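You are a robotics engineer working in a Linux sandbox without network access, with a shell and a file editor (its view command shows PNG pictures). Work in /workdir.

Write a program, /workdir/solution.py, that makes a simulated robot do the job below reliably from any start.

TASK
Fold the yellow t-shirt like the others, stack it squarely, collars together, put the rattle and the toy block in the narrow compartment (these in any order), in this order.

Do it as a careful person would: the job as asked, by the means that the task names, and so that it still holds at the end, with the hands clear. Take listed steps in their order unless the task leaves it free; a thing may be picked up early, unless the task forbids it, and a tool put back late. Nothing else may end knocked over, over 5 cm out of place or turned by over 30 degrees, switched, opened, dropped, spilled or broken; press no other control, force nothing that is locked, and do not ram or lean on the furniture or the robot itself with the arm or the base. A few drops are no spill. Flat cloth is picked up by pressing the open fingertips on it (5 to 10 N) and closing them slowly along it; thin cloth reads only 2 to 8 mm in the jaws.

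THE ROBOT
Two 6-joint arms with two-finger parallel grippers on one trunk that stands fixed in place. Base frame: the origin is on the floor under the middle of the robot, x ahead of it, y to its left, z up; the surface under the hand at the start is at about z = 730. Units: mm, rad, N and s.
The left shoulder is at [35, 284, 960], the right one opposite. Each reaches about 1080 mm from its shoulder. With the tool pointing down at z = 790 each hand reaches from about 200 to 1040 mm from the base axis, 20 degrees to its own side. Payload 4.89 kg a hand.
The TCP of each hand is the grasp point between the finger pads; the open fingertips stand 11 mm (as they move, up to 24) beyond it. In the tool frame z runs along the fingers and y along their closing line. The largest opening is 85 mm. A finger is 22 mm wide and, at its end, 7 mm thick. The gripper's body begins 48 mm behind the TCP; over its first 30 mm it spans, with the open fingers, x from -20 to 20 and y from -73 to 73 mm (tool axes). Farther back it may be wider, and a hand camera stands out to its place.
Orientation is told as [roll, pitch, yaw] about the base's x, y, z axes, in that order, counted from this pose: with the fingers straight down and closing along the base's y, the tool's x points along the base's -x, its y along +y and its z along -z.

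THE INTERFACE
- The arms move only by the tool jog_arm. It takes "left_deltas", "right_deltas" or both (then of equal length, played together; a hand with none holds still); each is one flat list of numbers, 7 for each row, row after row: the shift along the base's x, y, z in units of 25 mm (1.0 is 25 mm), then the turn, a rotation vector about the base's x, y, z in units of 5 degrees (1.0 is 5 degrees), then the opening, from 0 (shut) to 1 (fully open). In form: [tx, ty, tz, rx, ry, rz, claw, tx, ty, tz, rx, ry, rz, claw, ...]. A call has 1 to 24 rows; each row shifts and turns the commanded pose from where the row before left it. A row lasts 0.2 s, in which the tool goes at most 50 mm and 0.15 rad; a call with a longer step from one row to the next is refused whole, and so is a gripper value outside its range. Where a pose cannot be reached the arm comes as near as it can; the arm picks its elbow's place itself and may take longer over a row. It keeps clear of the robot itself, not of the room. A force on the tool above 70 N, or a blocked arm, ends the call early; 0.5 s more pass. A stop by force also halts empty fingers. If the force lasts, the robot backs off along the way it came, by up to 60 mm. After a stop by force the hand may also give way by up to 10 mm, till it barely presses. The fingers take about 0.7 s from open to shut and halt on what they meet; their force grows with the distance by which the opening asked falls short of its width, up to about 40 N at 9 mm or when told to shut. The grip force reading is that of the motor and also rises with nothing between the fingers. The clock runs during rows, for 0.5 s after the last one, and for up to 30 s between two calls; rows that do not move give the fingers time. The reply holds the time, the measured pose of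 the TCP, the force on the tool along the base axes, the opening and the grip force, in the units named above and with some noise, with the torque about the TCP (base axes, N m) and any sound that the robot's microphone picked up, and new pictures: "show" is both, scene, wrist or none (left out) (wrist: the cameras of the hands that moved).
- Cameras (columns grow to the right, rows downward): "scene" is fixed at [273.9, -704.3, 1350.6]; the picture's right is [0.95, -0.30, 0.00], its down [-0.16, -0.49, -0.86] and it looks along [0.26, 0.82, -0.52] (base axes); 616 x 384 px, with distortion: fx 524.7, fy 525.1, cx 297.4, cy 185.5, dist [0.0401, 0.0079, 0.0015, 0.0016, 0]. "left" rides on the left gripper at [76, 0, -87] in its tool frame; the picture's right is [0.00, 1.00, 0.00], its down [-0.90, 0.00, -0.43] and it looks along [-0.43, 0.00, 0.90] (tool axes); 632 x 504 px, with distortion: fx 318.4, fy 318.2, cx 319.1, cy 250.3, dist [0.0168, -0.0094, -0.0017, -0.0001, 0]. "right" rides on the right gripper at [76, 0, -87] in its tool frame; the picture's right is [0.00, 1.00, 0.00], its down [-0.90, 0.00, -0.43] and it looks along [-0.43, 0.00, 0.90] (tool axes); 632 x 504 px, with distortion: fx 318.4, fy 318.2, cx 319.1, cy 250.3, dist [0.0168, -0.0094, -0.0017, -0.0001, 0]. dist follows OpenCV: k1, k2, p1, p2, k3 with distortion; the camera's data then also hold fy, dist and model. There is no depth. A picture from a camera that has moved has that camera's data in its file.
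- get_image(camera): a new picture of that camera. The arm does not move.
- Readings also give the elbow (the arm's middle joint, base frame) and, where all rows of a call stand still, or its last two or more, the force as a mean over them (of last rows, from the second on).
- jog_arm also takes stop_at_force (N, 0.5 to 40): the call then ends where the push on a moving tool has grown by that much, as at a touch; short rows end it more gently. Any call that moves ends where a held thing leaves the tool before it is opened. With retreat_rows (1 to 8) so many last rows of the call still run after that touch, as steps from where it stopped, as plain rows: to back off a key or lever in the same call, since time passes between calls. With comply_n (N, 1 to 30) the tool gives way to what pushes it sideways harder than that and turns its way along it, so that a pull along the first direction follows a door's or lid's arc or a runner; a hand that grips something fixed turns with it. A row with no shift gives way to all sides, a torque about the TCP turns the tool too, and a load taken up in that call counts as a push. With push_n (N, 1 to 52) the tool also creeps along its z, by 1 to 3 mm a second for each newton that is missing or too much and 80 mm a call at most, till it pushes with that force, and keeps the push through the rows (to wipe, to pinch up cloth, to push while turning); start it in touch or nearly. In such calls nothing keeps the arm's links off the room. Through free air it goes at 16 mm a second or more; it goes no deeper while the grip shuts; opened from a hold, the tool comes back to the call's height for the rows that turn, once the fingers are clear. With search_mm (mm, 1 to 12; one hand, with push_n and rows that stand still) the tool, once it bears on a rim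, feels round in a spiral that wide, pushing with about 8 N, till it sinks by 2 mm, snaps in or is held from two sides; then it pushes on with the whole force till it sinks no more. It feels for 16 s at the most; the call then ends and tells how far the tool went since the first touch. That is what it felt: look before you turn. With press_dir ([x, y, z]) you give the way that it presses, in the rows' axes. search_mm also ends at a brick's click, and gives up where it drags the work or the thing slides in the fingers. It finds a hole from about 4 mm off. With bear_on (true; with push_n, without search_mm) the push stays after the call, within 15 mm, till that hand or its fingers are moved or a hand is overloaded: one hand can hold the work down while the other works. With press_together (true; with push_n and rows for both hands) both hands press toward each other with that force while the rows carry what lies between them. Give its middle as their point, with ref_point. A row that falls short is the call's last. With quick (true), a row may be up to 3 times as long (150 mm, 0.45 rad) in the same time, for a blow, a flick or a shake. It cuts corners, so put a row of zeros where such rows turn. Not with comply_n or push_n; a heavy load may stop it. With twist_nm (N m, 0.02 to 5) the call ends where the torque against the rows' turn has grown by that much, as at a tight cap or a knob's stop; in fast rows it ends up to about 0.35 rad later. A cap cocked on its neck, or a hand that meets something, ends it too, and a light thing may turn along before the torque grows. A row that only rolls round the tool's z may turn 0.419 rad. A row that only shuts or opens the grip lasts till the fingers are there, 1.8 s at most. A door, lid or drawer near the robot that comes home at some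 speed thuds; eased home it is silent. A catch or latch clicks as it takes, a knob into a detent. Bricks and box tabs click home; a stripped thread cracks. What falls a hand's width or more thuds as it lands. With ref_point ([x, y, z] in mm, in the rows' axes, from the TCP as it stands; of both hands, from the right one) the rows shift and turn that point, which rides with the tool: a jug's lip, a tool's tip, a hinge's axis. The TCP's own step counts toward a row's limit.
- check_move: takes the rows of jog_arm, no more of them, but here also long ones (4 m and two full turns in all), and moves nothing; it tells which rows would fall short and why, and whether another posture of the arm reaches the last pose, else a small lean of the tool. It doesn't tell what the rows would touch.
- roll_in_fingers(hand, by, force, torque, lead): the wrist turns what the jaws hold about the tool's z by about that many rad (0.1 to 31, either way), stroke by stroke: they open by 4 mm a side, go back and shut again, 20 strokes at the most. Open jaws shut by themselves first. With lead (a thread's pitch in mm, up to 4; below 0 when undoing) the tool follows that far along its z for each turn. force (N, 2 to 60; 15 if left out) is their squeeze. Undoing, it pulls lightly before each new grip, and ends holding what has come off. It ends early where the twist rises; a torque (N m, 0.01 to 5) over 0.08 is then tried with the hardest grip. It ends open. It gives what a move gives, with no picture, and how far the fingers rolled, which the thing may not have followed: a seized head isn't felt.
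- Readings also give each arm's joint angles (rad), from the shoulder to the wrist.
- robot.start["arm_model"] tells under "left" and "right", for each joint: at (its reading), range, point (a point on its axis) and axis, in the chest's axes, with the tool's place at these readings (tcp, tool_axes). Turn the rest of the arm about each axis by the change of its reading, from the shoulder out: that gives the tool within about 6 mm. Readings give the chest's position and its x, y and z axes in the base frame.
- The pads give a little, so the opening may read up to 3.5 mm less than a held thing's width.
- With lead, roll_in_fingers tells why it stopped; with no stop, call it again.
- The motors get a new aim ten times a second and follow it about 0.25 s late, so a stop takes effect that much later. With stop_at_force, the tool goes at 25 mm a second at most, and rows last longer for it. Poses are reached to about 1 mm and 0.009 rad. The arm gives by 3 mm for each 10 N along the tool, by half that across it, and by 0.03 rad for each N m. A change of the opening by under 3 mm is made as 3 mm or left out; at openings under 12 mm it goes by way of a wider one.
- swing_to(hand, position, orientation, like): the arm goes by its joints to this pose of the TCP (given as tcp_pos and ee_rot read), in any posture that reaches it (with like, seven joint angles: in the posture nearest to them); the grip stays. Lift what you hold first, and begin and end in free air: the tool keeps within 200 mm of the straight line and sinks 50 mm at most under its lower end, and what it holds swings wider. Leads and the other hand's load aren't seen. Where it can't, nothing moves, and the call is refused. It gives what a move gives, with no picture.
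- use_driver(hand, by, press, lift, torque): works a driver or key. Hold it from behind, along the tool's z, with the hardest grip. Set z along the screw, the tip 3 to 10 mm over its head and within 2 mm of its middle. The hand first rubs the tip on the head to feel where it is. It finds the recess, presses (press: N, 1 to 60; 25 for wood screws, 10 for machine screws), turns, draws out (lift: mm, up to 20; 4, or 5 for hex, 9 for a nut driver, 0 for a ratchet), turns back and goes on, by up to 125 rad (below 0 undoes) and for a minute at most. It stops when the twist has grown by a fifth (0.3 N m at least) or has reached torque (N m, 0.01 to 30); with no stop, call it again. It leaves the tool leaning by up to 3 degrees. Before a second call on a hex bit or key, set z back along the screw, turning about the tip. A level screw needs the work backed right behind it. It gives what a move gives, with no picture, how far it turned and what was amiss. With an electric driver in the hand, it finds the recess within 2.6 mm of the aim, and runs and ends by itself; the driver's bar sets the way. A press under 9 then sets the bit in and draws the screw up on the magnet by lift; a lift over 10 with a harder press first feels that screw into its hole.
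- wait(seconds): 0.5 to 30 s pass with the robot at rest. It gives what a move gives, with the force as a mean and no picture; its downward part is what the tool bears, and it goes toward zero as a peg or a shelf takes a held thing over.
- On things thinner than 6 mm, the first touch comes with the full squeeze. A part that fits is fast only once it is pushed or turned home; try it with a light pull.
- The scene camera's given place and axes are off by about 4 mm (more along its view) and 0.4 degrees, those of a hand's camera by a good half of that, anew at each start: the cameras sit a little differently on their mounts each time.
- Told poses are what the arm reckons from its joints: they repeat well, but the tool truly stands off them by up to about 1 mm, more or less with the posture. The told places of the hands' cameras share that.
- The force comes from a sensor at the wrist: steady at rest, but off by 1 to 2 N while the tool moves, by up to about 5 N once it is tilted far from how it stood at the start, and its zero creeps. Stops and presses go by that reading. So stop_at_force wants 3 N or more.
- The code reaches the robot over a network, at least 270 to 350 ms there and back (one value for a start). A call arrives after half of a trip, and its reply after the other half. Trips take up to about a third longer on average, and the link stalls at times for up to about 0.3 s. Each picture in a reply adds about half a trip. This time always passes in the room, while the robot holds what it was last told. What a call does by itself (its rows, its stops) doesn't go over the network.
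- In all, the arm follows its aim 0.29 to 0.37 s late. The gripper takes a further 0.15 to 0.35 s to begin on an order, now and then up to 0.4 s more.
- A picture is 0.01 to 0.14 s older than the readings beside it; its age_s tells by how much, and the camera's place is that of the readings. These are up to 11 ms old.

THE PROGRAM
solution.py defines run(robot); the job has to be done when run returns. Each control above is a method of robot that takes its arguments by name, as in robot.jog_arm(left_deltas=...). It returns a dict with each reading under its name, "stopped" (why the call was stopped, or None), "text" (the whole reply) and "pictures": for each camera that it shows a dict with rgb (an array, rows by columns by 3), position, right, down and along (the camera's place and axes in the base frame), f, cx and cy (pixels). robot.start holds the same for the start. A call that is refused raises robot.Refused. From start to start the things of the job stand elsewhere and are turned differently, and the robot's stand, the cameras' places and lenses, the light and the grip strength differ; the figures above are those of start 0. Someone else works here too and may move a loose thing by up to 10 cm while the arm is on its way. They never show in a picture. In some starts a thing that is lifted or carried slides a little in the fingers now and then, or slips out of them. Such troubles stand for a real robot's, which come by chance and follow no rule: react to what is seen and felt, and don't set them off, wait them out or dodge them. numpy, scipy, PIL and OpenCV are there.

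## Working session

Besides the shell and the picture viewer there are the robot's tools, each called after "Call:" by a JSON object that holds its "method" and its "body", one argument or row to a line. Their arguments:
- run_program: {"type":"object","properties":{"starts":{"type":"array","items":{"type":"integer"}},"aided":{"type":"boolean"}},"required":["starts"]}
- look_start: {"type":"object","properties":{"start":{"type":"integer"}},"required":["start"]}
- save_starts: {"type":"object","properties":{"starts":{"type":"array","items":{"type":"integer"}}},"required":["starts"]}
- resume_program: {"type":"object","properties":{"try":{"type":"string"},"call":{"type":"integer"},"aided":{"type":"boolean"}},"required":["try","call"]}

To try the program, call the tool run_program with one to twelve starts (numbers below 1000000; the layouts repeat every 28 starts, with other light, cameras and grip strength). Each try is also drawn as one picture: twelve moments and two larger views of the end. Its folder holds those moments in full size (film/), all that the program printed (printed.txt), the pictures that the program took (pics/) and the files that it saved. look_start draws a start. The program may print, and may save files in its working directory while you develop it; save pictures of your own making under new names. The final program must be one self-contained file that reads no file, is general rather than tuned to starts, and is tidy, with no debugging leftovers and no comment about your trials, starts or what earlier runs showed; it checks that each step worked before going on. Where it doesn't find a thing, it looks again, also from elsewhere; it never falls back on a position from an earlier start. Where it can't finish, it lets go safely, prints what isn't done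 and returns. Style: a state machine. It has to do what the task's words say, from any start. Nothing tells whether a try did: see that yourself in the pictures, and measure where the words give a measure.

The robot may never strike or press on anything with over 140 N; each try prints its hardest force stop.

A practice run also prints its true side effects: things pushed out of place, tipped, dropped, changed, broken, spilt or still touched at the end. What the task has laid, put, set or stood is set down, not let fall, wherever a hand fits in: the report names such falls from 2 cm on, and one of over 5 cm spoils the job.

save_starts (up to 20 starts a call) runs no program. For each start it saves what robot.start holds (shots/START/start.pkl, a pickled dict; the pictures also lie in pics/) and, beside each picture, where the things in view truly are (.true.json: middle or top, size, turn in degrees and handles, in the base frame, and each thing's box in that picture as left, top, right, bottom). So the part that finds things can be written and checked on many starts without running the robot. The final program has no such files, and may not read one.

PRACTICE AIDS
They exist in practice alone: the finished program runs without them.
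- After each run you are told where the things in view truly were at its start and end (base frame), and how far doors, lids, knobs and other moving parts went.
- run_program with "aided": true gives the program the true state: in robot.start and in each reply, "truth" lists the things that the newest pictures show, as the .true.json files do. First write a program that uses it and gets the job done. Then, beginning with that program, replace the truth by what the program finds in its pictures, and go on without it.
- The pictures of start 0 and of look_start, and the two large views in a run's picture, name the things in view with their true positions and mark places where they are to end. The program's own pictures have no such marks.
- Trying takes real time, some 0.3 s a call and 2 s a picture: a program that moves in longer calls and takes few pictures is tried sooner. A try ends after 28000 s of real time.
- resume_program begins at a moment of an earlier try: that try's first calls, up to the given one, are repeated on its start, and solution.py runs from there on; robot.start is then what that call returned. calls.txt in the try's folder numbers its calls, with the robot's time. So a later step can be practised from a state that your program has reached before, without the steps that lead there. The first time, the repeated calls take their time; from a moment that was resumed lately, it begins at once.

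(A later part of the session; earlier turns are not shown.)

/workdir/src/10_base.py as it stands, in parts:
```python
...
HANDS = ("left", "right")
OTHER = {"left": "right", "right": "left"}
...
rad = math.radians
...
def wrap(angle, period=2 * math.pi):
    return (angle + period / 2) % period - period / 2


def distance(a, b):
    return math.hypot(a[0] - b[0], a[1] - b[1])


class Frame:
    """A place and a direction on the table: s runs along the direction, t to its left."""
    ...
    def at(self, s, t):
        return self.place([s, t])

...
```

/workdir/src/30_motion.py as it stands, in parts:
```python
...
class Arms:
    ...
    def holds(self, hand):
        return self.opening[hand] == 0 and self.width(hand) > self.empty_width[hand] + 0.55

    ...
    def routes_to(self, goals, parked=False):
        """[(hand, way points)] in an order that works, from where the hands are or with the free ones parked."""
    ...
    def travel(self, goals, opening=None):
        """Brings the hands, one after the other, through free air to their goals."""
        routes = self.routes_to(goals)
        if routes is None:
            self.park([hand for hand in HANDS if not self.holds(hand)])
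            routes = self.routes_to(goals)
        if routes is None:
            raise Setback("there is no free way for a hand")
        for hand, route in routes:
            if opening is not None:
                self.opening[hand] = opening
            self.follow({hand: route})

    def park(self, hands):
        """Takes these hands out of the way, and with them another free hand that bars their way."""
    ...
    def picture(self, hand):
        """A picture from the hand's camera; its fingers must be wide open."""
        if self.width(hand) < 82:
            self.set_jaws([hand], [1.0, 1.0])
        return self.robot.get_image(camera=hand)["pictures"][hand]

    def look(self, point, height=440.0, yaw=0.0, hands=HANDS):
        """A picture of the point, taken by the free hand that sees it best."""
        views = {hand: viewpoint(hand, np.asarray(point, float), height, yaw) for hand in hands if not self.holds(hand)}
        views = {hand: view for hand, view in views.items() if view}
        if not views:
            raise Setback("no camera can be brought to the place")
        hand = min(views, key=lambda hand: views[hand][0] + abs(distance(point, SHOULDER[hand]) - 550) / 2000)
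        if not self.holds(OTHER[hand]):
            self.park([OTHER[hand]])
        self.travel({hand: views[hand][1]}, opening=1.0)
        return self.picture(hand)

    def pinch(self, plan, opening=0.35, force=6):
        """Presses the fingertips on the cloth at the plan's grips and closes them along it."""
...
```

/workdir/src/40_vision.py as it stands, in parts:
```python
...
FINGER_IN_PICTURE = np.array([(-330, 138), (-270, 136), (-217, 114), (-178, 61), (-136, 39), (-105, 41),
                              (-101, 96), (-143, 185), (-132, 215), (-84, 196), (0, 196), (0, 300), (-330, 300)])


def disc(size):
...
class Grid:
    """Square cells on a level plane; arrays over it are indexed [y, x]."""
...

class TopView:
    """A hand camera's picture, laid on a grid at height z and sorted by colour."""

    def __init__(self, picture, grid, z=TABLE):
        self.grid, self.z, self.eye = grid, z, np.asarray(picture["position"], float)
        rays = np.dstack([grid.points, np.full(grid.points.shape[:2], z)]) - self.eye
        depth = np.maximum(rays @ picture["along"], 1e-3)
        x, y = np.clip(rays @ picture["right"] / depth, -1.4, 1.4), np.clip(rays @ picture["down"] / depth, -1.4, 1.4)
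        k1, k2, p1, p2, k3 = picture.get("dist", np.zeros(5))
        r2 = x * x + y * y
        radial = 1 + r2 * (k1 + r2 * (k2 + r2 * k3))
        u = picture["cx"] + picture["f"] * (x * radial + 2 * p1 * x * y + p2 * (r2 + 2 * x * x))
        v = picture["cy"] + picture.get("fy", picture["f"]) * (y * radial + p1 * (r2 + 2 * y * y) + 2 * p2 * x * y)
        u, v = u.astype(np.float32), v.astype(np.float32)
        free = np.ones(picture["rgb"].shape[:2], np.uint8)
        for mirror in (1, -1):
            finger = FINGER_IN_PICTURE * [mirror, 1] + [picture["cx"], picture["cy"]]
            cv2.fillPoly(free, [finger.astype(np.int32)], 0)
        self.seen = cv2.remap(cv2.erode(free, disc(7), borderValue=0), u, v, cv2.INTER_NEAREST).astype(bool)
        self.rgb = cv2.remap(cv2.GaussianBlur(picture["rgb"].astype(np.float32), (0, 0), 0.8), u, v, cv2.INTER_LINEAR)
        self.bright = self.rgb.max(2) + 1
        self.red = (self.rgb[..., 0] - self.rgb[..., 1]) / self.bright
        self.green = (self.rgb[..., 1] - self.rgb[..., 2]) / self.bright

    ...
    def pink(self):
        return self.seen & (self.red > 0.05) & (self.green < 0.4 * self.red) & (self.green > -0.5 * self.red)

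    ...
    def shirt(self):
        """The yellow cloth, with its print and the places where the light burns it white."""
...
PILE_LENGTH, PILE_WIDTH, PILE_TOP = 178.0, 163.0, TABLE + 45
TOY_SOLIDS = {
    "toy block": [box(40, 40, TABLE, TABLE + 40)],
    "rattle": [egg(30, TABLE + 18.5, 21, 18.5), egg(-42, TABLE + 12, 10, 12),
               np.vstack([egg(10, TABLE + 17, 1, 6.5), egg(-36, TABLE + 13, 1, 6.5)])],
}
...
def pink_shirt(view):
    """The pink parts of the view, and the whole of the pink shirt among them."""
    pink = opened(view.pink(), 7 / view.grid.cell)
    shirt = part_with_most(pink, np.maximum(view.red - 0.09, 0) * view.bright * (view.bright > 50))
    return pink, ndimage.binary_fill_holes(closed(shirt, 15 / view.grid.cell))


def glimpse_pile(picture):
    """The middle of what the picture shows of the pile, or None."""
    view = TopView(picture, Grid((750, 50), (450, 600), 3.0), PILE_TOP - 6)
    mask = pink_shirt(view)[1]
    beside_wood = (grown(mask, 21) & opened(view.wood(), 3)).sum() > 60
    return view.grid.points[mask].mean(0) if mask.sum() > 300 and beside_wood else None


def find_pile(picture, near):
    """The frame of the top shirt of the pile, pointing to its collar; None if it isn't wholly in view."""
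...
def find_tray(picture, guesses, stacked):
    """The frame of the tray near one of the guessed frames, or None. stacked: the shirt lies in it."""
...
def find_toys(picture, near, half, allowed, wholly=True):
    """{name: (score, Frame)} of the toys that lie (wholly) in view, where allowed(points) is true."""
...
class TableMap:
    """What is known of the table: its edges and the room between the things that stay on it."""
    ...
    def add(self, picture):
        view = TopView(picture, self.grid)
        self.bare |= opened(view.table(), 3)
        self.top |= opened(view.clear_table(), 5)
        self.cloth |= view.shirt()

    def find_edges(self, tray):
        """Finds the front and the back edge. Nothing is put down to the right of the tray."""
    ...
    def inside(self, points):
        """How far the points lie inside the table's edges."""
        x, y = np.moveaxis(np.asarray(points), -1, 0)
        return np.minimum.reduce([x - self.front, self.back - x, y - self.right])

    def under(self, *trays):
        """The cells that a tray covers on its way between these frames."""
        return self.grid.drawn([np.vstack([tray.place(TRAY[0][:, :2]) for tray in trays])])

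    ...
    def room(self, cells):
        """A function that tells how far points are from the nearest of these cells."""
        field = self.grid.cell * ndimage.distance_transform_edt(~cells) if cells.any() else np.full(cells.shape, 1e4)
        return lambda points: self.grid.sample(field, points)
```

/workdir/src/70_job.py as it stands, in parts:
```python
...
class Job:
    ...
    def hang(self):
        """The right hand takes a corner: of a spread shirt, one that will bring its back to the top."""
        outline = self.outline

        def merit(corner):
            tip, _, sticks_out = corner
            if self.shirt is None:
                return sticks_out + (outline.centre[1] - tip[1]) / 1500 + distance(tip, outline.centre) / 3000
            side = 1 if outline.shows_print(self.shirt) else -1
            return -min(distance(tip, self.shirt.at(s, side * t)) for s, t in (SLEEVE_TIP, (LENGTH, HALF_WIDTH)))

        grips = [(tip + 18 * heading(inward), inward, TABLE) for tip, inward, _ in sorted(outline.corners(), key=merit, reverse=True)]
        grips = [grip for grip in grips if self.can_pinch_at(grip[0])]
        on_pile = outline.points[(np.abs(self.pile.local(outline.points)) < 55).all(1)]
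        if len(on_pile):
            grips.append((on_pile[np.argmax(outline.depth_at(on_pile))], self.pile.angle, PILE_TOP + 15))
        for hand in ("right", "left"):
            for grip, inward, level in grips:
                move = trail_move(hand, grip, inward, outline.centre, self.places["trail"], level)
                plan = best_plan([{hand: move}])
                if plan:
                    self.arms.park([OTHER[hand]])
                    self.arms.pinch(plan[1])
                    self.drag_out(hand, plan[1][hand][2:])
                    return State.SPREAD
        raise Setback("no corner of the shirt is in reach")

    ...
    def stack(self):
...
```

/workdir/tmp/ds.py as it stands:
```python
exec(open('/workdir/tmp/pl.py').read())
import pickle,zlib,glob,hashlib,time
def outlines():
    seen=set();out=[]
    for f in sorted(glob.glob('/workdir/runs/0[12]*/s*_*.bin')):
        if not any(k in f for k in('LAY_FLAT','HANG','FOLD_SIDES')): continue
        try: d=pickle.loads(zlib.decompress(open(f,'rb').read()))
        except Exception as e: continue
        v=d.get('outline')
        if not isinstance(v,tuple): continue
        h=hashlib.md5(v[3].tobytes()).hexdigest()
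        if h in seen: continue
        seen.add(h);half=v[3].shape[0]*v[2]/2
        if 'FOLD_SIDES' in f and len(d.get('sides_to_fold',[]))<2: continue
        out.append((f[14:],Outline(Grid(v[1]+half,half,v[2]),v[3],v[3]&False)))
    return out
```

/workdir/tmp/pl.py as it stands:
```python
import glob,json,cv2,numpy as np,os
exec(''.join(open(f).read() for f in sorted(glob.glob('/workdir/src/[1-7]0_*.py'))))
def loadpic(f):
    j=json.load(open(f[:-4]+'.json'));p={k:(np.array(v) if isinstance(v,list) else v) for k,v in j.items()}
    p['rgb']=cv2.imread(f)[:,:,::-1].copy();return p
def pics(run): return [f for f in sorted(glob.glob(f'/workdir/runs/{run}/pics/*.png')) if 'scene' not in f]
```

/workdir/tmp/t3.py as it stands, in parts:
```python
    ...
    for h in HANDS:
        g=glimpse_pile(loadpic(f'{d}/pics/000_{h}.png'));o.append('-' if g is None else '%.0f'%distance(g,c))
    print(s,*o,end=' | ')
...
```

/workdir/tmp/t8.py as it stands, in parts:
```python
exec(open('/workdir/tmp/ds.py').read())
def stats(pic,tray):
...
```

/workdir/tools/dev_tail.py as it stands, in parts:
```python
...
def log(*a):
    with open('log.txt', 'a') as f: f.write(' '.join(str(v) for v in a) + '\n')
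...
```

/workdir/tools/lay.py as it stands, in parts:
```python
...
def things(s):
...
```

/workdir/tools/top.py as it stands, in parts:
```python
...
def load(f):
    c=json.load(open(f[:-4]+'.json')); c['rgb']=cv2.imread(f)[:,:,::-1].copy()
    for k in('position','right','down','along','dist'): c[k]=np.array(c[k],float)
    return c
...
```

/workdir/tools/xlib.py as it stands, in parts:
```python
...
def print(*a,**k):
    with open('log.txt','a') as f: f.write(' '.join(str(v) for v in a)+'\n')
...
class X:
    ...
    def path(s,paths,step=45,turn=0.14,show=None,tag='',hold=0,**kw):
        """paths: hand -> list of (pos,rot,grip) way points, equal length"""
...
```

View /workdir/runs/030_start417/film.png

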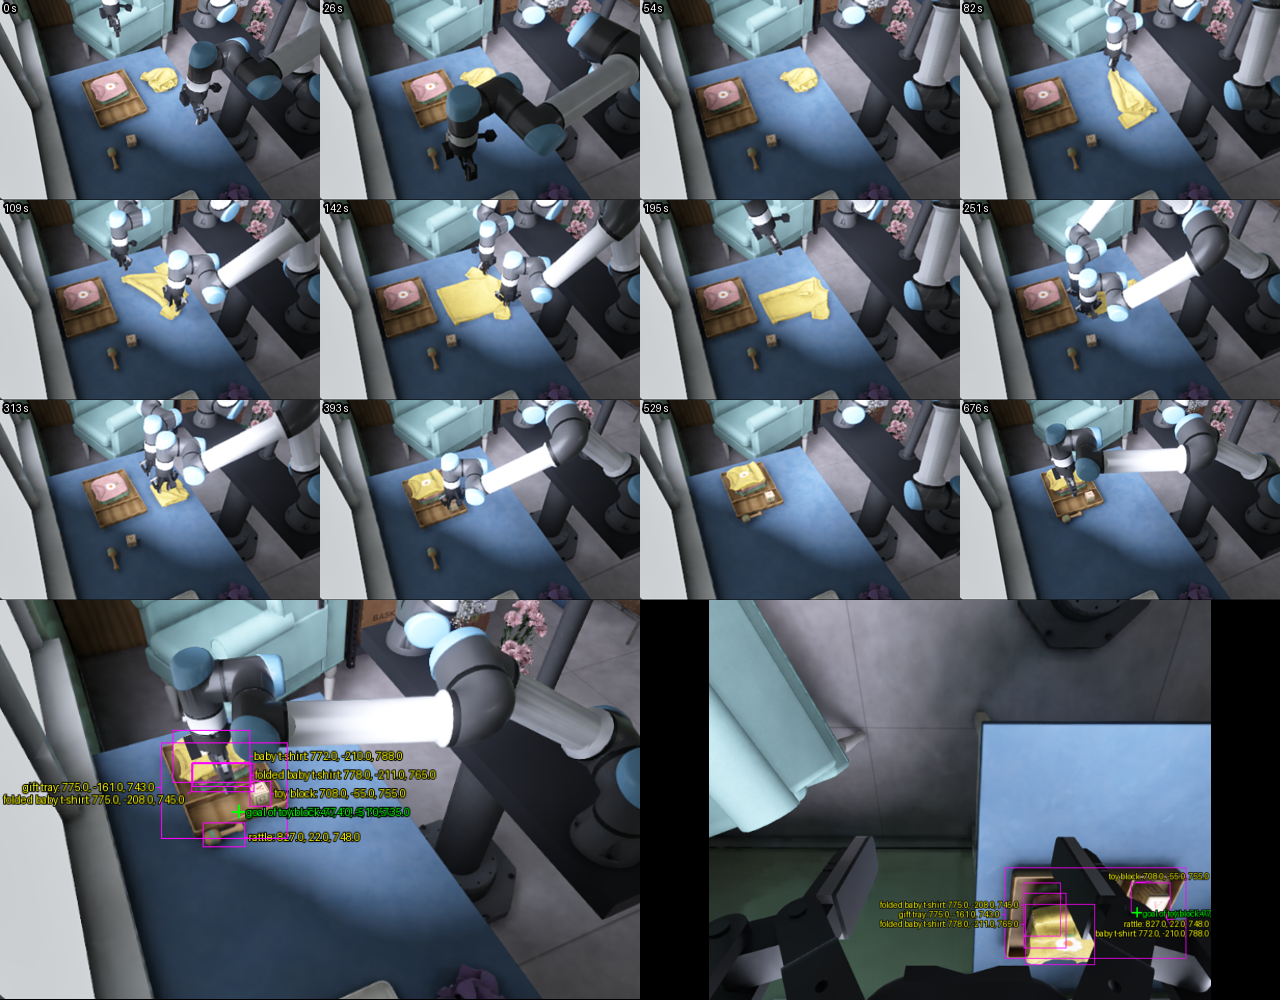

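```bash
cd /workdir; for s in 393 417; do echo "#### $s"; sed -n '/== RETURN_TRAY/,$p' runs/030_start$s/log.txt | grep -E "==|carry|!!" | cut -c1-230 | head -9; done; sed -n '1,3p' runs/030_start417/calls.txt | cut -c1-300;  sed -n '136,152p' runs/030_start417/calls.txt | cut -c1-260; ls runs/030_start417/pics | grep png | tail -32 | tr '\n' ' '; ls runs/030_start393/pics | grep png | tail -14 | tr '\n' ' '; grep TEXT runs/030_start412/log.txt | cut -c420-1000
```

```text
#### 393
== RETURN_TRAY call 129 t=388 real 1204
== PUT_TOYS call 129 t=388 real 1204
    carry left[798 -9 802 y2 l0] w39.9
== PUT_TOYS call 143 t=421 real 1245
    carry left[786 -89 803 y-171 l0] w39.9
== PUT_TOYS call 158 t=458 real 1279
    carry left[873 -75 803 y-182 l10] w35.1
== PUT_TOYS call 173 t=497 real 1311
#### 417
== RETURN_TRAY call 119 t=364 real 1111
== PUT_TOYS call 119 t=364 real 1111
    carry left[711 4 803 y-88 l0] w40.0
== PUT_TOYS call 133 t=397 real 1147
    carry left[852 11 803 y1 l0] w35.6
== PUT_TOYS call 148 t=436 real 1193
  !! Setback there is no spot for the rattle | line 1327
== PUT_TOYS call 154 t=454 real 1234
  !! Setback there is no spot for the rattle | line 1327
1 2.5 s jog_arm
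2 4.7 s jog_arm
3 7.8 s jog_arm
136 405.4 s get_image
137 409.2 s jog_arm
138 413.7 s jog_arm
139 414.1 s get_image
140 418.4 s jog_arm
141 418.7 s get_image
142 420.5 s jog_arm
143 423.3 s jog_arm
144 426.2 s jog_arm
145 430.2 s jog_arm
146 432.2 s jog_arm
147 434.2 s jog_arm
148 435.9 s jog_arm
149 441.3 s jog_arm
150 444.8 s jog_arm
151 445.1 s get_image
152 448.9 s jog_arm
015_left.png 018_left.png 032_right.png 045_left.png 059_right.png 074_right.png 090_right.png 104_left.png 118_right.png 120_right.png 132_right.png 146_right.png 150_left.png 153_right.png 156_right.png 160_left.png 162_left.png 173_right.png 177_left.png 179_left.png 190_right.png 193_left.png 197_right.png 200_left.png 204_right.png 207_left.png 211_right.png 214_left.png 218_right.png 221_left.png 225_right.png 228_left.png 140_right.png 154_right.png 158_left.png 161_right.png 164_right.png 168_left.png 170_left.png 181_right.png 183_right.png 186_left.png 197_right.png 201_left.png 203_left.png 215_right.png _contact_force: [-7.5, -1.5, 0.6] | right_ft_torque: [0.11, -0.53, -0.03] | right_gripper_width: 5.2 | right_gripper_force: 19.4 | right_joint angles: [0.368, 0.74, 0.0, 1.583, 2.335, 1.578, 0.367] | right_elbow: [325.0, -310.0, 1274.1] | right hand out of reach, approached as far as the arm can: row 3 (row 3: the arm would meet the other arm; short by 5.0 mm and 0.0 rad) | right joints allow a turn about the tool's z of: [2.618, -3.316] | chest position: [0.1, -0.1, 960.0] | chest axes: [[1.0, 0.0, 0.0001], [0.0, 1.0, 0.0],
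```

```bash
cd /workdir; cat > tmp/t6.py <<'E'
exec(open('/workdir/tmp/pl.py').read())
ims=[]
for f in pics('030_start419')[:8]:
    p=loadpic(f);g=glimpse_pile(p)
    view=TopView(p,Grid((687,162),170,1.0),PILE_TOP-6);pink,mask=pink_shirt(view)
    pile=None if g is None else find_pile(p,g)
    print(f[-14:],p['position'].round(),g,mask.sum(),pile and pile.origin, pile and find_tray(p,[Frame(*pile.at(0,t),pile.angle) for t in (52,-52)],False))
    ims.append(cv2.resize(cv2.imread(f),None,fx=.7,fy=.7))
cv2.imwrite('tmp/a.png',np.vstack([np.hstack(ims[:4]),np.hstack(ims[4:8])]))
E
python3 tmp/t6.py
```

```text
s/000_left.png [ 396.  580. 1108.] None 1402 None None
/000_right.png [ 391.   84. 1099.] [683.92912424 153.66435845] 22063 None None
s/006_left.png [ 700.  194. 1168.] [739.11032028 163.17793594] 7603 None None
s/008_left.png [ 703.  203. 1157.] [739.83712121 164.86742424] 6732 None None
s/011_left.png [ 743.  164. 1157.] [739.44765343 163.86281588] 7038 None None
/015_right.png [ 714. -210. 1156.] [696.31034483 116.75369458] 9161 None None
s/019_left.png [ 713.  157. 1168.] [740.69129288 164.45514512] 7145 None None
s/022_left.png [ 745.  165. 1156.] [739.17857143 162.84642857] 7139 None None
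```

View /workdir/tmp/a.png

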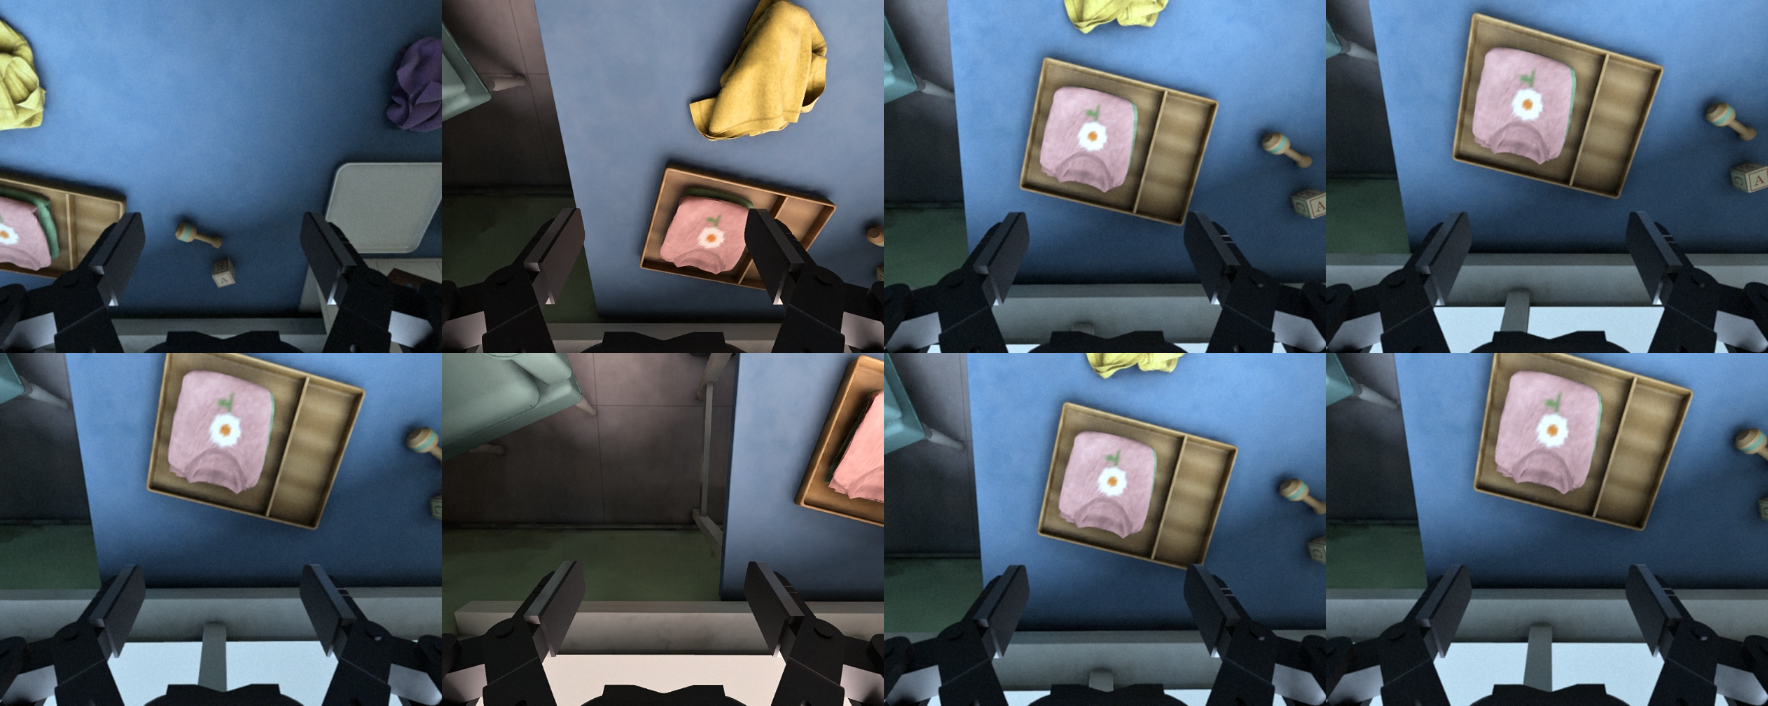

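```bash
cd /workdir; ls shots | wc -l; ls shots | tr '\n' ' '; ls shots/3 shots/3/pics; python3 - <<'E'
import json
j=json.load(open('shots/3/pics/000_right.true.json'));print(str(j)[:1200])
E
```

```text
34
0 1 10 11 12 13 14 15 16 17 18 19 2 20 21 22 23 24 25 26 27 28 29 3 30 31 4 5 56 57 6 7 8 9 shots/3:
pics
start.pkl

shots/3/pics:
000_left.json
000_left.png
000_left.true.json
000_right.json
000_right.png
000_right.true.json
000_scene.json
000_scene.png
000_scene.true.json
{'time_s': 0.0, 'things': [{'name': 'baby t-shirt', 'centre': [574.0, -260.0, 753.0], 'corners': [[612.0, -364.0, 738.0], [645.0, -209.0, 732.0], [527.0, -182.0, 738.0], [468.0, -278.0, 733.0]], 'top_z': 800.0, 'own_corners': [[626.0, -208.0, 765.0], [618.0, -359.0, 732.0], [477.0, -268.0, 731.0], [610.0, -187.0, 757.0]], 'lies_open': 0.25, 'neck': [624.0, -197.0, 732.0], 'box': [334, -2, 525, 212]}, {'name': 'rattle', 'centre': [896.0, 131.0, 748.0], 'size': [36.0, 101.0, 37.0], 'yaw': -24.0, 'tilt': 9, 'foot_top_z': [725.0, 770.0], 'box': [634, 343, 644, 367]}, {'name': 'narrow compartment', 'top': [832.0, -116.0, 735.0], 'size': [88.0, 226.0], 'yaw': -83.0}, {'name': 'toy block', 'centre': [733.0, 136.0, 750.0], 'size': [40.0, 40.0, 40.0], 'yaw': -23.0, 'tilt': 0, 'foot_top_z': [730.0, 770.0]}, {'name': 'napkin', 'centre': [563.0, 448.0, 748.0], 'corners': [[549.0, 375.0, 760.0], [626.0, 403.0, 769.0], [546.0, 537.0, 731.0], [506.0, 512.0, 744.0]], 'top_z': 787.0, 'own_corners': [[588.0, 469.0, 731.0], [626.0, 403.0, 769.0], [561.0, 411.0, 781.0], [546.0, 537.0, 731.0]], 'lies_open': 0.15}, {'name': 'folded baby t-shirt', 'centre': [854.0, -276.0, 765.0], 'size': [163.0, 178.0, 
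```

Call:
{"method": "save_starts", "body": {
  "starts": [1000,1001,1002,1003,1004,1005,1006,1007,1008,1009,1010,1011,1012,1013,1014,1015,1016,1017,1018,1019]
}}

```text
shots/1000: start.pkl, pics/000_scene.true.json, pics/000_right.true.json, pics/000_left.true.json
shots/1001: start.pkl, pics/000_scene.true.json, pics/000_right.true.json, pics/000_left.true.json
shots/1002: start.pkl, pics/000_scene.true.json, pics/000_right.true.json, pics/000_left.true.json
shots/1003: start.pkl, pics/000_scene.true.json, pics/000_right.true.json, pics/000_left.true.json
shots/1004: start.pkl, pics/000_scene.true.json, pics/000_right.true.json, pics/000_left.true.json
shots/1005: start.pkl, pics/000_scene.true.json, pics/000_right.true.json, pics/000_left.true.json
shots/1006: start.pkl, pics/000_scene.true.json, pics/000_right.true.json, pics/000_left.true.json
shots/1007: start.pkl, pics/000_scene.true.json, pics/000_right.true.json, pics/000_left.true.json
shots/1008: start.pkl, pics/000_scene.true.json, pics/000_right.true.json, pics/000_left.true.json
shots/1009: start.pkl, pics/000_scene.true.json, pics/000_right.true.json, pics/000_left.true.json
shots/1010: start.pkl, pics/000_scene.true.json, pics/000_right.true.json, pics/000_left.true.json
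shots/1011: start.pkl, pics/000_scene.true.json, pics/000_right.true.json, pics/000_left.true.json
shots/1012: start.pkl, pics/000_scene.true.json, pics/000_right.true.json, pics/000_left.true.json
shots/1013: start.pkl, pics/000_scene.true.json, pics/000_right.true.json, pics/000_left.true.json
shots/1014: start.pkl, pics/000_scene.true.json, pics/000_right.true.json, pics/000_left.true.json
shots/1015: start.pkl, pics/000_scene.true.json, pics/000_right.true.json, pics/000_left.true.json
shots/1016: start.pkl, pics/000_scene.true.json, pics/000_right.true.json, pics/000_left.true.json
shots/1017: start.pkl, pics/000_scene.true.json, pics/000_right.true.json, pics/000_left.true.json
shots/1018: start.pkl, pics/000_scene.true.json, pics/000_right.true.json, pics/000_left.true.json
shots/1019: start.pkl, pics/000_scene.true.json, pics/000_right.true.json, pics/000_left.true.json
```

Call:
{"method": "save_starts", "body": {
  "starts": [1020,1021,1022,1023,1024,1025,1026,1027,1028,1029,1030,1031,1032,1033,1034,1035,1036,1037,1038,1039]
}}

```text
shots/1020: start.pkl, pics/000_scene.true.json, pics/000_right.true.json, pics/000_left.true.json
shots/1021: start.pkl, pics/000_scene.true.json, pics/000_right.true.json, pics/000_left.true.json
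shots/1022: start.pkl, pics/000_scene.true.json, pics/000_right.true.json, pics/000_left.true.json
shots/1023: start.pkl, pics/000_scene.true.json, pics/000_right.true.json, pics/000_left.true.json
shots/1024: start.pkl, pics/000_scene.true.json, pics/000_right.true.json, pics/000_left.true.json
shots/1025: start.pkl, pics/000_scene.true.json, pics/000_right.true.json, pics/000_left.true.json
shots/1026: start.pkl, pics/000_scene.true.json, pics/000_right.true.json, pics/000_left.true.json
shots/1027: start.pkl, pics/000_scene.true.json, pics/000_right.true.json, pics/000_left.true.json
shots/1028: start.pkl, pics/000_scene.true.json, pics/000_right.true.json, pics/000_left.true.json
shots/1029: start.pkl, pics/000_scene.true.json, pics/000_right.true.json, pics/000_left.true.json
shots/1030: start.pkl, pics/000_scene.true.json, pics/000_right.true.json, pics/000_left.true.json
shots/1031: start.pkl, pics/000_scene.true.json, pics/000_right.true.json, pics/000_left.true.json
shots/1032: start.pkl, pics/000_scene.true.json, pics/000_right.true.json, pics/000_left.true.json
shots/1033: start.pkl, pics/000_scene.true.json, pics/000_right.true.json, pics/000_left.true.json
shots/1034: start.pkl, pics/000_scene.true.json, pics/000_right.true.json, pics/000_left.true.json
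shots/1035: start.pkl, pics/000_scene.true.json, pics/000_right.true.json, pics/000_left.true.json
shots/1036: start.pkl, pics/000_scene.true.json, pics/000_right.true.json, pics/000_left.true.json
shots/1037: start.pkl, pics/000_scene.true.json, pics/000_right.true.json, pics/000_left.true.json
shots/1038: start.pkl, pics/000_scene.true.json, pics/000_right.true.json, pics/000_left.true.json
shots/1039: start.pkl, pics/000_scene.true.json, pics/000_right.true.json, pics/000_left.true.json
```

Call:
{"method": "save_starts", "body": {
  "starts": [1040,1041,1042,1043,1044,1045,1046,1047,1048,1049,1050,1051,1052,1053,1054,1055,1056,1057,1058,419]
}}

```text
shots/1040: start.pkl, pics/000_scene.true.json, pics/000_right.true.json, pics/000_left.true.json
shots/1041: start.pkl, pics/000_scene.true.json, pics/000_right.true.json, pics/000_left.true.json
shots/1042: start.pkl, pics/000_scene.true.json, pics/000_right.true.json, pics/000_left.true.json
shots/1043: start.pkl, pics/000_scene.true.json, pics/000_right.true.json, pics/000_left.true.json
shots/1044: start.pkl, pics/000_scene.true.json, pics/000_right.true.json, pics/000_left.true.json
shots/1045: start.pkl, pics/000_scene.true.json, pics/000_right.true.json, pics/000_left.true.json
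shots/1046: start.pkl, pics/000_scene.true.json, pics/000_right.true.json, pics/000_left.true.json
shots/1047: start.pkl, pics/000_scene.true.json, pics/000_right.true.json, pics/000_left.true.json
shots/1048: start.pkl, pics/000_scene.true.json, pics/000_right.true.json, pics/000_left.true.json
shots/1049: start.pkl, pics/000_scene.true.json, pics/000_right.true.json, pics/000_left.true.json
shots/1050: start.pkl, pics/000_scene.true.json, pics/000_right.true.json, pics/000_left.true.json
shots/1051: start.pkl, pics/000_scene.true.json, pics/000_right.true.json, pics/000_left.true.json
shots/1052: start.pkl, pics/000_scene.true.json, pics/000_right.true.json, pics/000_left.true.json
shots/1053: start.pkl, pics/000_scene.true.json, pics/000_right.true.json, pics/000_left.true.json
shots/1054: start.pkl, pics/000_scene.true.json, pics/000_right.true.json, pics/000_left.true.json
shots/1055: start.pkl, pics/000_scene.true.json, pics/000_right.true.json, pics/000_left.true.json
shots/1056: start.pkl, pics/000_scene.true.json, pics/000_right.true.json, pics/000_left.true.json
shots/1057: start.pkl, pics/000_scene.true.json, pics/000_right.true.json, pics/000_left.true.json
shots/1058: start.pkl, pics/000_scene.true.json, pics/000_right.true.json, pics/000_left.true.json
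shots/419: start.pkl, pics/000_scene.true.json, pics/000_right.true.json, pics/000_left.true.json
```

```bash
cd /workdir; cat > tmp/col.py <<'E'
exec(open('/workdir/tmp/ds.py').read())
sys_=__import__('sys');sys_.path.insert(0,'tools');import lay
def samp(pic,pts,z):
    out=[]
    for p in pts:
        v=TopView(pic,Grid(p,6,2.0),z)
        if v.seen.all(): out.append(np.median(v.rgb.reshape(-1,3),0))
    out=[o for o in out if o.max()<250]
    return np.median(out,0) if len(out)>=2 else np.full(3,np.nan)
def items():
    for d in sorted(glob.glob('shots/*')):
        s=int(d[6:])
        for h in HANDS: yield s,h,f'{d}/pics/000_{h}.png'
    for d in sorted(glob.glob('runs/0[23]*')):
        s=int(d.split('start')[1]);fs=pics(d[5:])[2:4]
        for f in fs[:1]: yield s,'run',f
TT={s:lay.things(s) for s in range(28)}
R=[]
for s,h,f in items():
    T=TT[s%28];pic=loadpic(f);p=T['folded baby t-shirt'];pile=Frame(*p['centre'][:2],rad(p['yaw']+90));c=np.array(T['baby t-shirt']['centre'][:2])
    pk=samp(pic,[pile.at(a,b) for a in(-50,0,30) for b in(-50,50)],772)
    wd=samp(pic,[pile.at(a,160) for a in(-70,-30,0,30,70)],735)
    yl=samp(pic,[c+d for d in((0,0),(25,0),(-25,0),(0,30),(0,-30))],775)
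    tb=samp(pic,[c+d for d in((0,170),(60,170),(-60,170),(0,240),(100,240),(0,-190),(60,-190))],730)
    rgb=cv2.GaussianBlur(pic['rgb'].astype(np.float32),(0,0),2);cy,cx=int(pic['cy']),int(pic['cx'])
    pad=np.median(np.vstack([rgb[cy+55:cy+85,cx+122:cx+140].reshape(-1,3),rgb[cy+55:cy+85,cx-140:cx-122].reshape(-1,3)]),0)
    R.append((s,h,f,np.array([tb,pk,wd,yl,pad])))
pickle.dump(R,open('tmp/col.pk','wb'))
A=np.log(np.array([r[3] for r in R])+1);C=np.stack([A[...,0]-A[...,1],A[...,2]-A[...,1]],-1)
for k,n in enumerate(['table','pink','wood','yellow','pad']):
    ok=np.isfinite(C[:,k]).all(1)&np.isfinite(C[:,0]).all(1);x=C[ok,k];t=C[ok,0]
    co=[np.polyfit(t[:,i],x[:,i],1) for i in(0,1)]
    print(n,ok.sum(),'mean',x.mean(0).round(2),'sd',x.std(0).round(3),'min',x.min(0).round(2),'max',x.max(0).round(2),'slope',[round(c[0],2) for c in co],'res sd',[round((x[:,i]-np.polyval(co[i],t[:,i])).std(),3) for i in(0,1)],'bright',np.exp(A[ok,k].max(1)).round()[[0,1]])
import matplotlib;matplotlib.use('Agg');import matplotlib.pyplot as P
fig,ax=P.subplots(1,2,figsize=(14,7))
for k,c in enumerate(['b','m','saddlebrown','y','k']):
    ax[0].plot(C[:,k,0],C[:,k,1],'.',color=c);D=C[:,k]-(C[:,0]-np.nanmean(C[:,0],0));ax[1].plot(D[:,0],D[:,1],'.',color=c)
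for a in ax:a.grid();a.set_xlim(-.7,.7);a.set_ylim(-1.3,.7)
P.tight_layout();P.savefig('tmp/a.png',dpi=80)
E
python3 tmp/col.py 2>&1 | tail
```

```text
table 160 mean [-0.22  0.22] sd [0.046 0.045] min [-0.35  0.13] max [-0.11  0.31] slope [np.float64(1.0), np.float64(1.0)] res sd [np.float64(0.0), np.float64(0.0)] bright [164. 149.]
pink 126 mean [ 0.28 -0.  ] sd [0.045 0.035] min [ 0.1  -0.08] max [0.38 0.08] slope [np.float64(0.38), np.float64(0.62)] res sd [np.float64(0.041), np.float64(0.019)] bright [179. 171.]
wood 129 mean [ 0.23 -0.34] sd [0.038 0.06 ] min [ 0.1  -0.45] max [ 0.32 -0.15] slope [np.float64(0.48), np.float64(0.47)] res sd [np.float64(0.031), np.float64(0.056)] bright [141. 104.]
yellow 59 mean [ 0.11 -0.6 ] sd [0.04  0.105] min [ 0.01 -0.76] max [ 0.2  -0.22] slope [np.float64(0.26), np.float64(0.01)] res sd [np.float64(0.039), np.float64(0.105)] bright [225. 235.]
pad 160 mean [-0.02  0.05] sd [0.06  0.067] min [-0.24 -0.12] max [0.15 0.19] slope [np.float64(0.75), np.float64(0.89)] res sd [np.float64(0.049), np.float64(0.053)] bright [40. 39.]
Traceback (most recent call last):
  File "/workdir/tmp/col.py", line 34, in <module>
    import matplotlib;matplotlib.use('Agg');import matplotlib.pyplot as P
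    ^^^^^^^^^^^^^^^^^
ModuleNotFoundError: No module named 'matplotlib'
```

```bash
cd /workdir; cat > tmp/col2.py <<'E'
exec(open('/workdir/tmp/ds.py').read())
R=pickle.load(open('tmp/col.pk','rb'))
def tab(rgb):
    L=np.log(cv2.GaussianBlur(rgb,(0,0),1.5)[::4,::4].reshape(-1,3)+1.0);c=L[:,[0,2]]-L[:,1:2]
    ok=(c[:,0]<-0.06)&(c[:,1]>0.07)&(L[:,2]>np.log(55))&(L[:,2]<np.log(235))
    return np.r_[np.median(c[ok],0),np.median(L[ok,2]),ok.mean()]
T=np.array([tab(loadpic(r[2])['rgb']) for r in R])
A=np.log(np.array([r[3] for r in R])+1);C=np.stack([A[...,0]-A[...,1],A[...,2]-A[...,1]],-1)
print('auto table',T.mean(0).round(3),T.std(0).round(3),T.min(0).round(2),T.max(0).round(2))
m=(T[:,0]+T[:,1])/2;b=(T[:,1]-T[:,0])/2;l=T[:,2]-5
print('m',m.mean(),m.std(),'b',b.mean(),b.std(),'b~l',np.polyfit(l,b,1),(b-np.polyval(np.polyfit(l,b,1),l)).std())
for k,n in enumerate(['table','pink','wood','yellow']):
    ok=np.isfinite(C[:,k]).all(1)
    own=A[ok,k].max(1)-5
    for nm,y in (('m',C[ok,k].sum(1)/2),('b',(C[ok,k,1]-C[ok,k,0])/2)):
        X=np.c_[m[ok],b[ok],l[ok],own,np.ones(ok.sum())];co=np.linalg.lstsq(X,y,rcond=None)[0]
        print(n,nm,'sd %.3f res %.3f'%(y.std(),(y-X@co).std()),co.round(2))
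E
python3 tmp/col2.py
```

```text
auto table [-0.239  0.225  4.823  0.402] [0.04  0.038 0.213 0.108] [-0.38  0.14  4.36  0.15] [-0.13  0.34  5.26  0.66]
m -0.00721667929306788 0.01446729865553271 b 0.2321374264824781 0.03611621886143415 b~l [-0.03569884  0.22582611] 0.035307775606746014
table m sd 0.015 res 0.006 [ 0.96  0.04 -0.01  0.01 -0.01]
table b sd 0.043 res 0.017 [-0.06  1.03  0.06 -0.08 -0.  ]
pink m sd 0.038 res 0.035 [ 0.89  0.15 -0.02 -0.04  0.11]
pink b sd 0.038 res 0.026 [-0.23  0.7   0.04  0.08 -0.32]
wood m sd 0.021 res 0.014 [ 0.91  0.05  0.04 -0.   -0.05]
wood b sd 0.044 res 0.028 [-0.12  0.64  0.14  0.02 -0.41]
yellow m sd 0.037 res 0.030 [ 0.52  0.17  0.02  0.2  -0.36]
yellow b sd 0.070 res 0.051 [-0.48  0.72  0.08  0.36 -0.66]
```

```bash
cd /workdir; cat > tmp/c3.py <<'E'
import sys;sys.path.insert(0,'tools');from ed import *
sub('40','''class TopView:''','''def balanced(rgb):
    """The picture, smoothed and with its colour cast taken out; the blue table top serves as the reference."""
    rgb = cv2.GaussianBlur(rgb.astype(np.float32), (0, 0), 0.8)
    samples = rgb[::4, ::4].reshape(-1, 3) + 1
    tints = np.log(samples / samples[:, 1:2])
    table = (tints[:, 0] < -0.06) & (tints[:, 2] > 0.07) & (samples[:, 2] > 55) & (samples[:, 2] < 235)
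    if table.mean() < 0.08:
        return rgb
    gains = np.exp(0.75 * (TABLE_TINT - np.median(tints[table], 0))).astype(np.float32)
    return np.minimum(rgb * (1 + (gains - 1) * (1 - (rgb / 255) ** 8)), 255)


class TopView:''')
sub('40','cv2.remap(cv2.GaussianBlur(picture["rgb"].astype(np.float32), (0, 0), 0.8), u, v','cv2.remap(balanced(picture["rgb"]), u, v')
sub('40','''(0, 300), (-330, 300)])
''','''(0, 300), (-330, 300)])
TABLE_TINT = np.log([0.79, 1.0, 1.25])
''')
sub('40','(self.green > -0.5 * self.red)','(self.green > -0.7 * self.red)')
sub('30','''        routes = self.routes_to(goals)
        if routes is None:
            self.park([hand for hand in HANDS if not self.holds(hand)])''','''        self.park([hand for hand in HANDS if hand not in goals and not self.holds(hand)])
        routes = self.routes_to(goals)
        if routes is None:
            self.park([hand for hand in HANDS if not self.holds(hand)])''')
sub('30','''        if not self.holds(OTHER[hand]):
            self.park([OTHER[hand]])
        self.travel''','''        self.travel''')
sub('30','through free air to their goals."""','through free air to their goals; an idle hand is parked."""')
sub('70','''                    self.arms.park([OTHER[hand]])
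                    self.arms.pinch(plan[1])''','''                    self.arms.pinch(plan[1])''')
E
python3 tmp/c3.py
cat > tmp/reg.py <<'E'
exec(open('/workdir/tmp/ds.py').read())
import sys;sys.path.insert(0,'tools');import lay
TT={s:lay.things(s) for s in range(28)}
casts={'none':(1,1,1),'blue':(.9,1,1.1),'warm':(1.1,1,.9),'mag':(1.04,1,1.04),'green':(.96,1,.96),'dark':(.7,.7,.7),'bright':(1.25,1.25,1.25)}
for cn in sys.argv[1:]:
  E=[];bad=[];n=0
  for d in sorted(glob.glob('runs/02[789]*')+glob.glob('runs/03*')):
    s=int(d.split('start')[1]);T=TT[s%28];p=T['folded baby t-shirt'];pile0=Frame(*p['centre'][:2],rad(p['yaw']+90))
    P=[loadpic(f) for f in pics(d[5:])[:7]]
    if len(P)<7 or not os.path.exists(d+'/s000_SURVEY.bin'): continue
    for q in P:q['rgb']=np.clip(q['rgb']*np.array(casts[cn]),0,255).astype(np.uint8)
    if distance(P[2]['position'],pile0.origin)>200: continue
    n+=1;g=glimpse_pile(P[2]);pile=g is not None and find_pile(P[2],g)
    tray=pile and find_tray(P[2],[Frame(*pile.at(0,t),pile.angle) for t in (52,-52)],False)
    if not tray: bad.append((s,'pile' if not pile else 'tray'));continue
    E.append([*(pile.origin-pile0.origin),math.degrees(wrap(pile.angle-pile0.angle))])
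    if s==419: continue
    t=TableMap()
    for q in P:t.add(q)
    t.find_edges(tray);ot=t.room(t.under(tray));al=lambda pts:(t.inside(pts)>4)&(ot(pts)>5)
    S=sorted([(sc,nm,fr) for q in P for nm,(sc,fr) in find_toys(q,tray.origin+(0,250),420,al).items()],key=lambda x:x[0]);toys={nm:fr for _,nm,fr in S}
    for nm in TOY_SOLIDS:
        if nm not in toys: bad.append((s,nm,'none'))
        elif distance(toys[nm].origin,T[nm]['centre'])>12: bad.append((s,nm,round(distance(toys[nm].origin,T[nm]['centre']))))
    c=T['baby t-shirt']['centre'];F=188+50*round((c[0]-128-188)/50)
    if abs(t.front-F)>12: bad.append((s,'front',t.front-F))
    a=t.cloth.sum()*16
    if not 20000<a<60000: bad.append((s,'cloth',a))
  E=np.array(E);print(cn,n,'pile err',E.mean(0).round(1),E.std(0).round(1),np.abs(E).max(0).round(1),bad,flush=True)
E
(python3 tmp/reg.py none blue warm > tmp/r1.txt 2>&1 &  python3 tmp/reg.py mag dark bright > tmp/r2.txt 2>&1; wait); cat tmp/r1.txt tmp/r2.txt
```

```text
none 39 pile err [-2.9 -0.9  1.5] [1.5 1.4 0.4] [6.4 3.2 2.6] [(24, 'rattle', 'none'), (1, 'pile'), (22, 'pile'), (24, 'rattle', 'none'), (3, 'pile'), (6, 'pile'), (360, 'rattle', 'none'), (410, 'front', np.float64(-56.0))]
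blue 39 pile err [-2.8 -0.9  1.5] [1.5 1.9 2.7] [ 6.3  5.7 10.3] [(24, 'rattle', 'none'), (1, 'pile'), (22, 'pile'), (24, 'rattle', 'none'), (3, 'pile'), (6, 'pile'), (339, 'toy block', 'none'), (360, 'rattle', 'none'), (410, 'front', np.float64(-56.0)), (417, 'cloth', np.int64(7408))]
warm 39 pile err [-2.9 -1.   1.5] [1.5 1.3 0.4] [6.3 3.2 2.7] [(15, 'cloth', np.int64(67664)), (24, 'rattle', 'none'), (1, 'pile'), (22, 'pile'), (24, 'rattle', 'none'), (3, 'pile'), (6, 'pile'), (342, 'pile'), (360, 'rattle', 'none'), (410, 'front', np.float64(-56.0))]
mag 39 pile err [-2.9 -0.8  1.5] [1.5 1.4 0.4] [6.3 3.2 2.6] [(24, 'rattle', 'none'), (1, 'pile'), (22, 'pile'), (24, 'rattle', 'none'), (3, 'pile'), (6, 'pile'), (360, 'rattle', 'none'), (410, 'front', np.float64(-56.0))]
dark 39 pile err [-2.9 -0.9  1.5] [1.5 1.4 0.5] [6.4 3.2 3.2] [(24, 'rattle', 'none'), (1, 'pile'), (22, 'pile'), (24, 'rattle', 'none'), (3, 'pile'), (6, 'pile'), (360, 'rattle', 'none'), (410, 'front', np.float64(-56.0))]
bright 39 pile err [-2.2 -0.4  0.5] [3.9 2.3 3.9] [16.9  8.9 16.6] [(24, 'rattle', 'none'), (1, 'pile'), (22, 'pile'), (24, 'rattle', 'none'), (3, 'pile'), (6, 'pile'), (342, 'pile'), (360, 'rattle', 'none'), (399, 'pile'), (410, 'front', np.float64(-56.0)), (417, 'pile'), (419, 'pile')]
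```

```bash
cd /workdir; cat > tmp/t9.py <<'E'
exec(open('/workdir/tmp/ds.py').read())
import sys;sys.path.insert(0,'tools');import lay
TT={s:lay.things(s) for s in range(28)}
Y=[];K=[]
def tile(v,m,txt):
    im=v.rgb.astype(np.uint8)[:,:,::-1].copy();im[m&~ndimage.binary_erosion(m)]=(0,0,255);im=im.transpose(1,0,2)[::-1,::-1].copy();cv2.putText(im,txt,(2,11),0,0.4,(0,0,0),1);return im
fs=[(int(d[6:]),f'{d}/pics/000_{h}.png') for d in glob.glob('shots/*') for h in HANDS]
for d in glob.glob('runs/0[23]*'):
    if os.path.exists(d+'/s000_SURVEY.bin'): fs+=[(int(d.split('start')[1]),f) for f in pics(d[5:])[2:4]]
for s,f in fs:
    T=TT[s%28];pic=loadpic(f)
    c=T['baby t-shirt']['centre'][:2];v=TopView(pic,Grid(c,160,1.6),750);near=np.linalg.norm(v.grid.points-c,axis=-1)<55
    if v.seen[near].all():
        m=v.shirt();Y.append((m[near].mean(),np.median(v.rgb[near][:,2]),tile(v,m,'%d %.2f'%(s,m[near].mean()))))
    c=T['folded baby t-shirt']['centre'][:2];v=TopView(pic,Grid(c,160,1.6),769);near=np.linalg.norm(v.grid.points-c,axis=-1)<70
    if v.seen[near].all():
        m=pink_shirt(v)[1];K.append((m[near].mean(),np.median(v.rgb[near][:,2]),tile(v,m,'%d %.2f'%(s,m[near].mean()))))
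print(len(Y),len(K))
rows=[]
for L in (Y,K):
    rows.append(np.hstack([x[2] for x in sorted(L,key=lambda x:x[0])[:3]+sorted(L,key=lambda x:-x[1])[:4]+sorted(L,key=lambda x:x[1])[:2]]))
cv2.imwrite('tmp/a.png',np.vstack(rows))
E
python3 tmp/t9.py
```

```text
83 112
```

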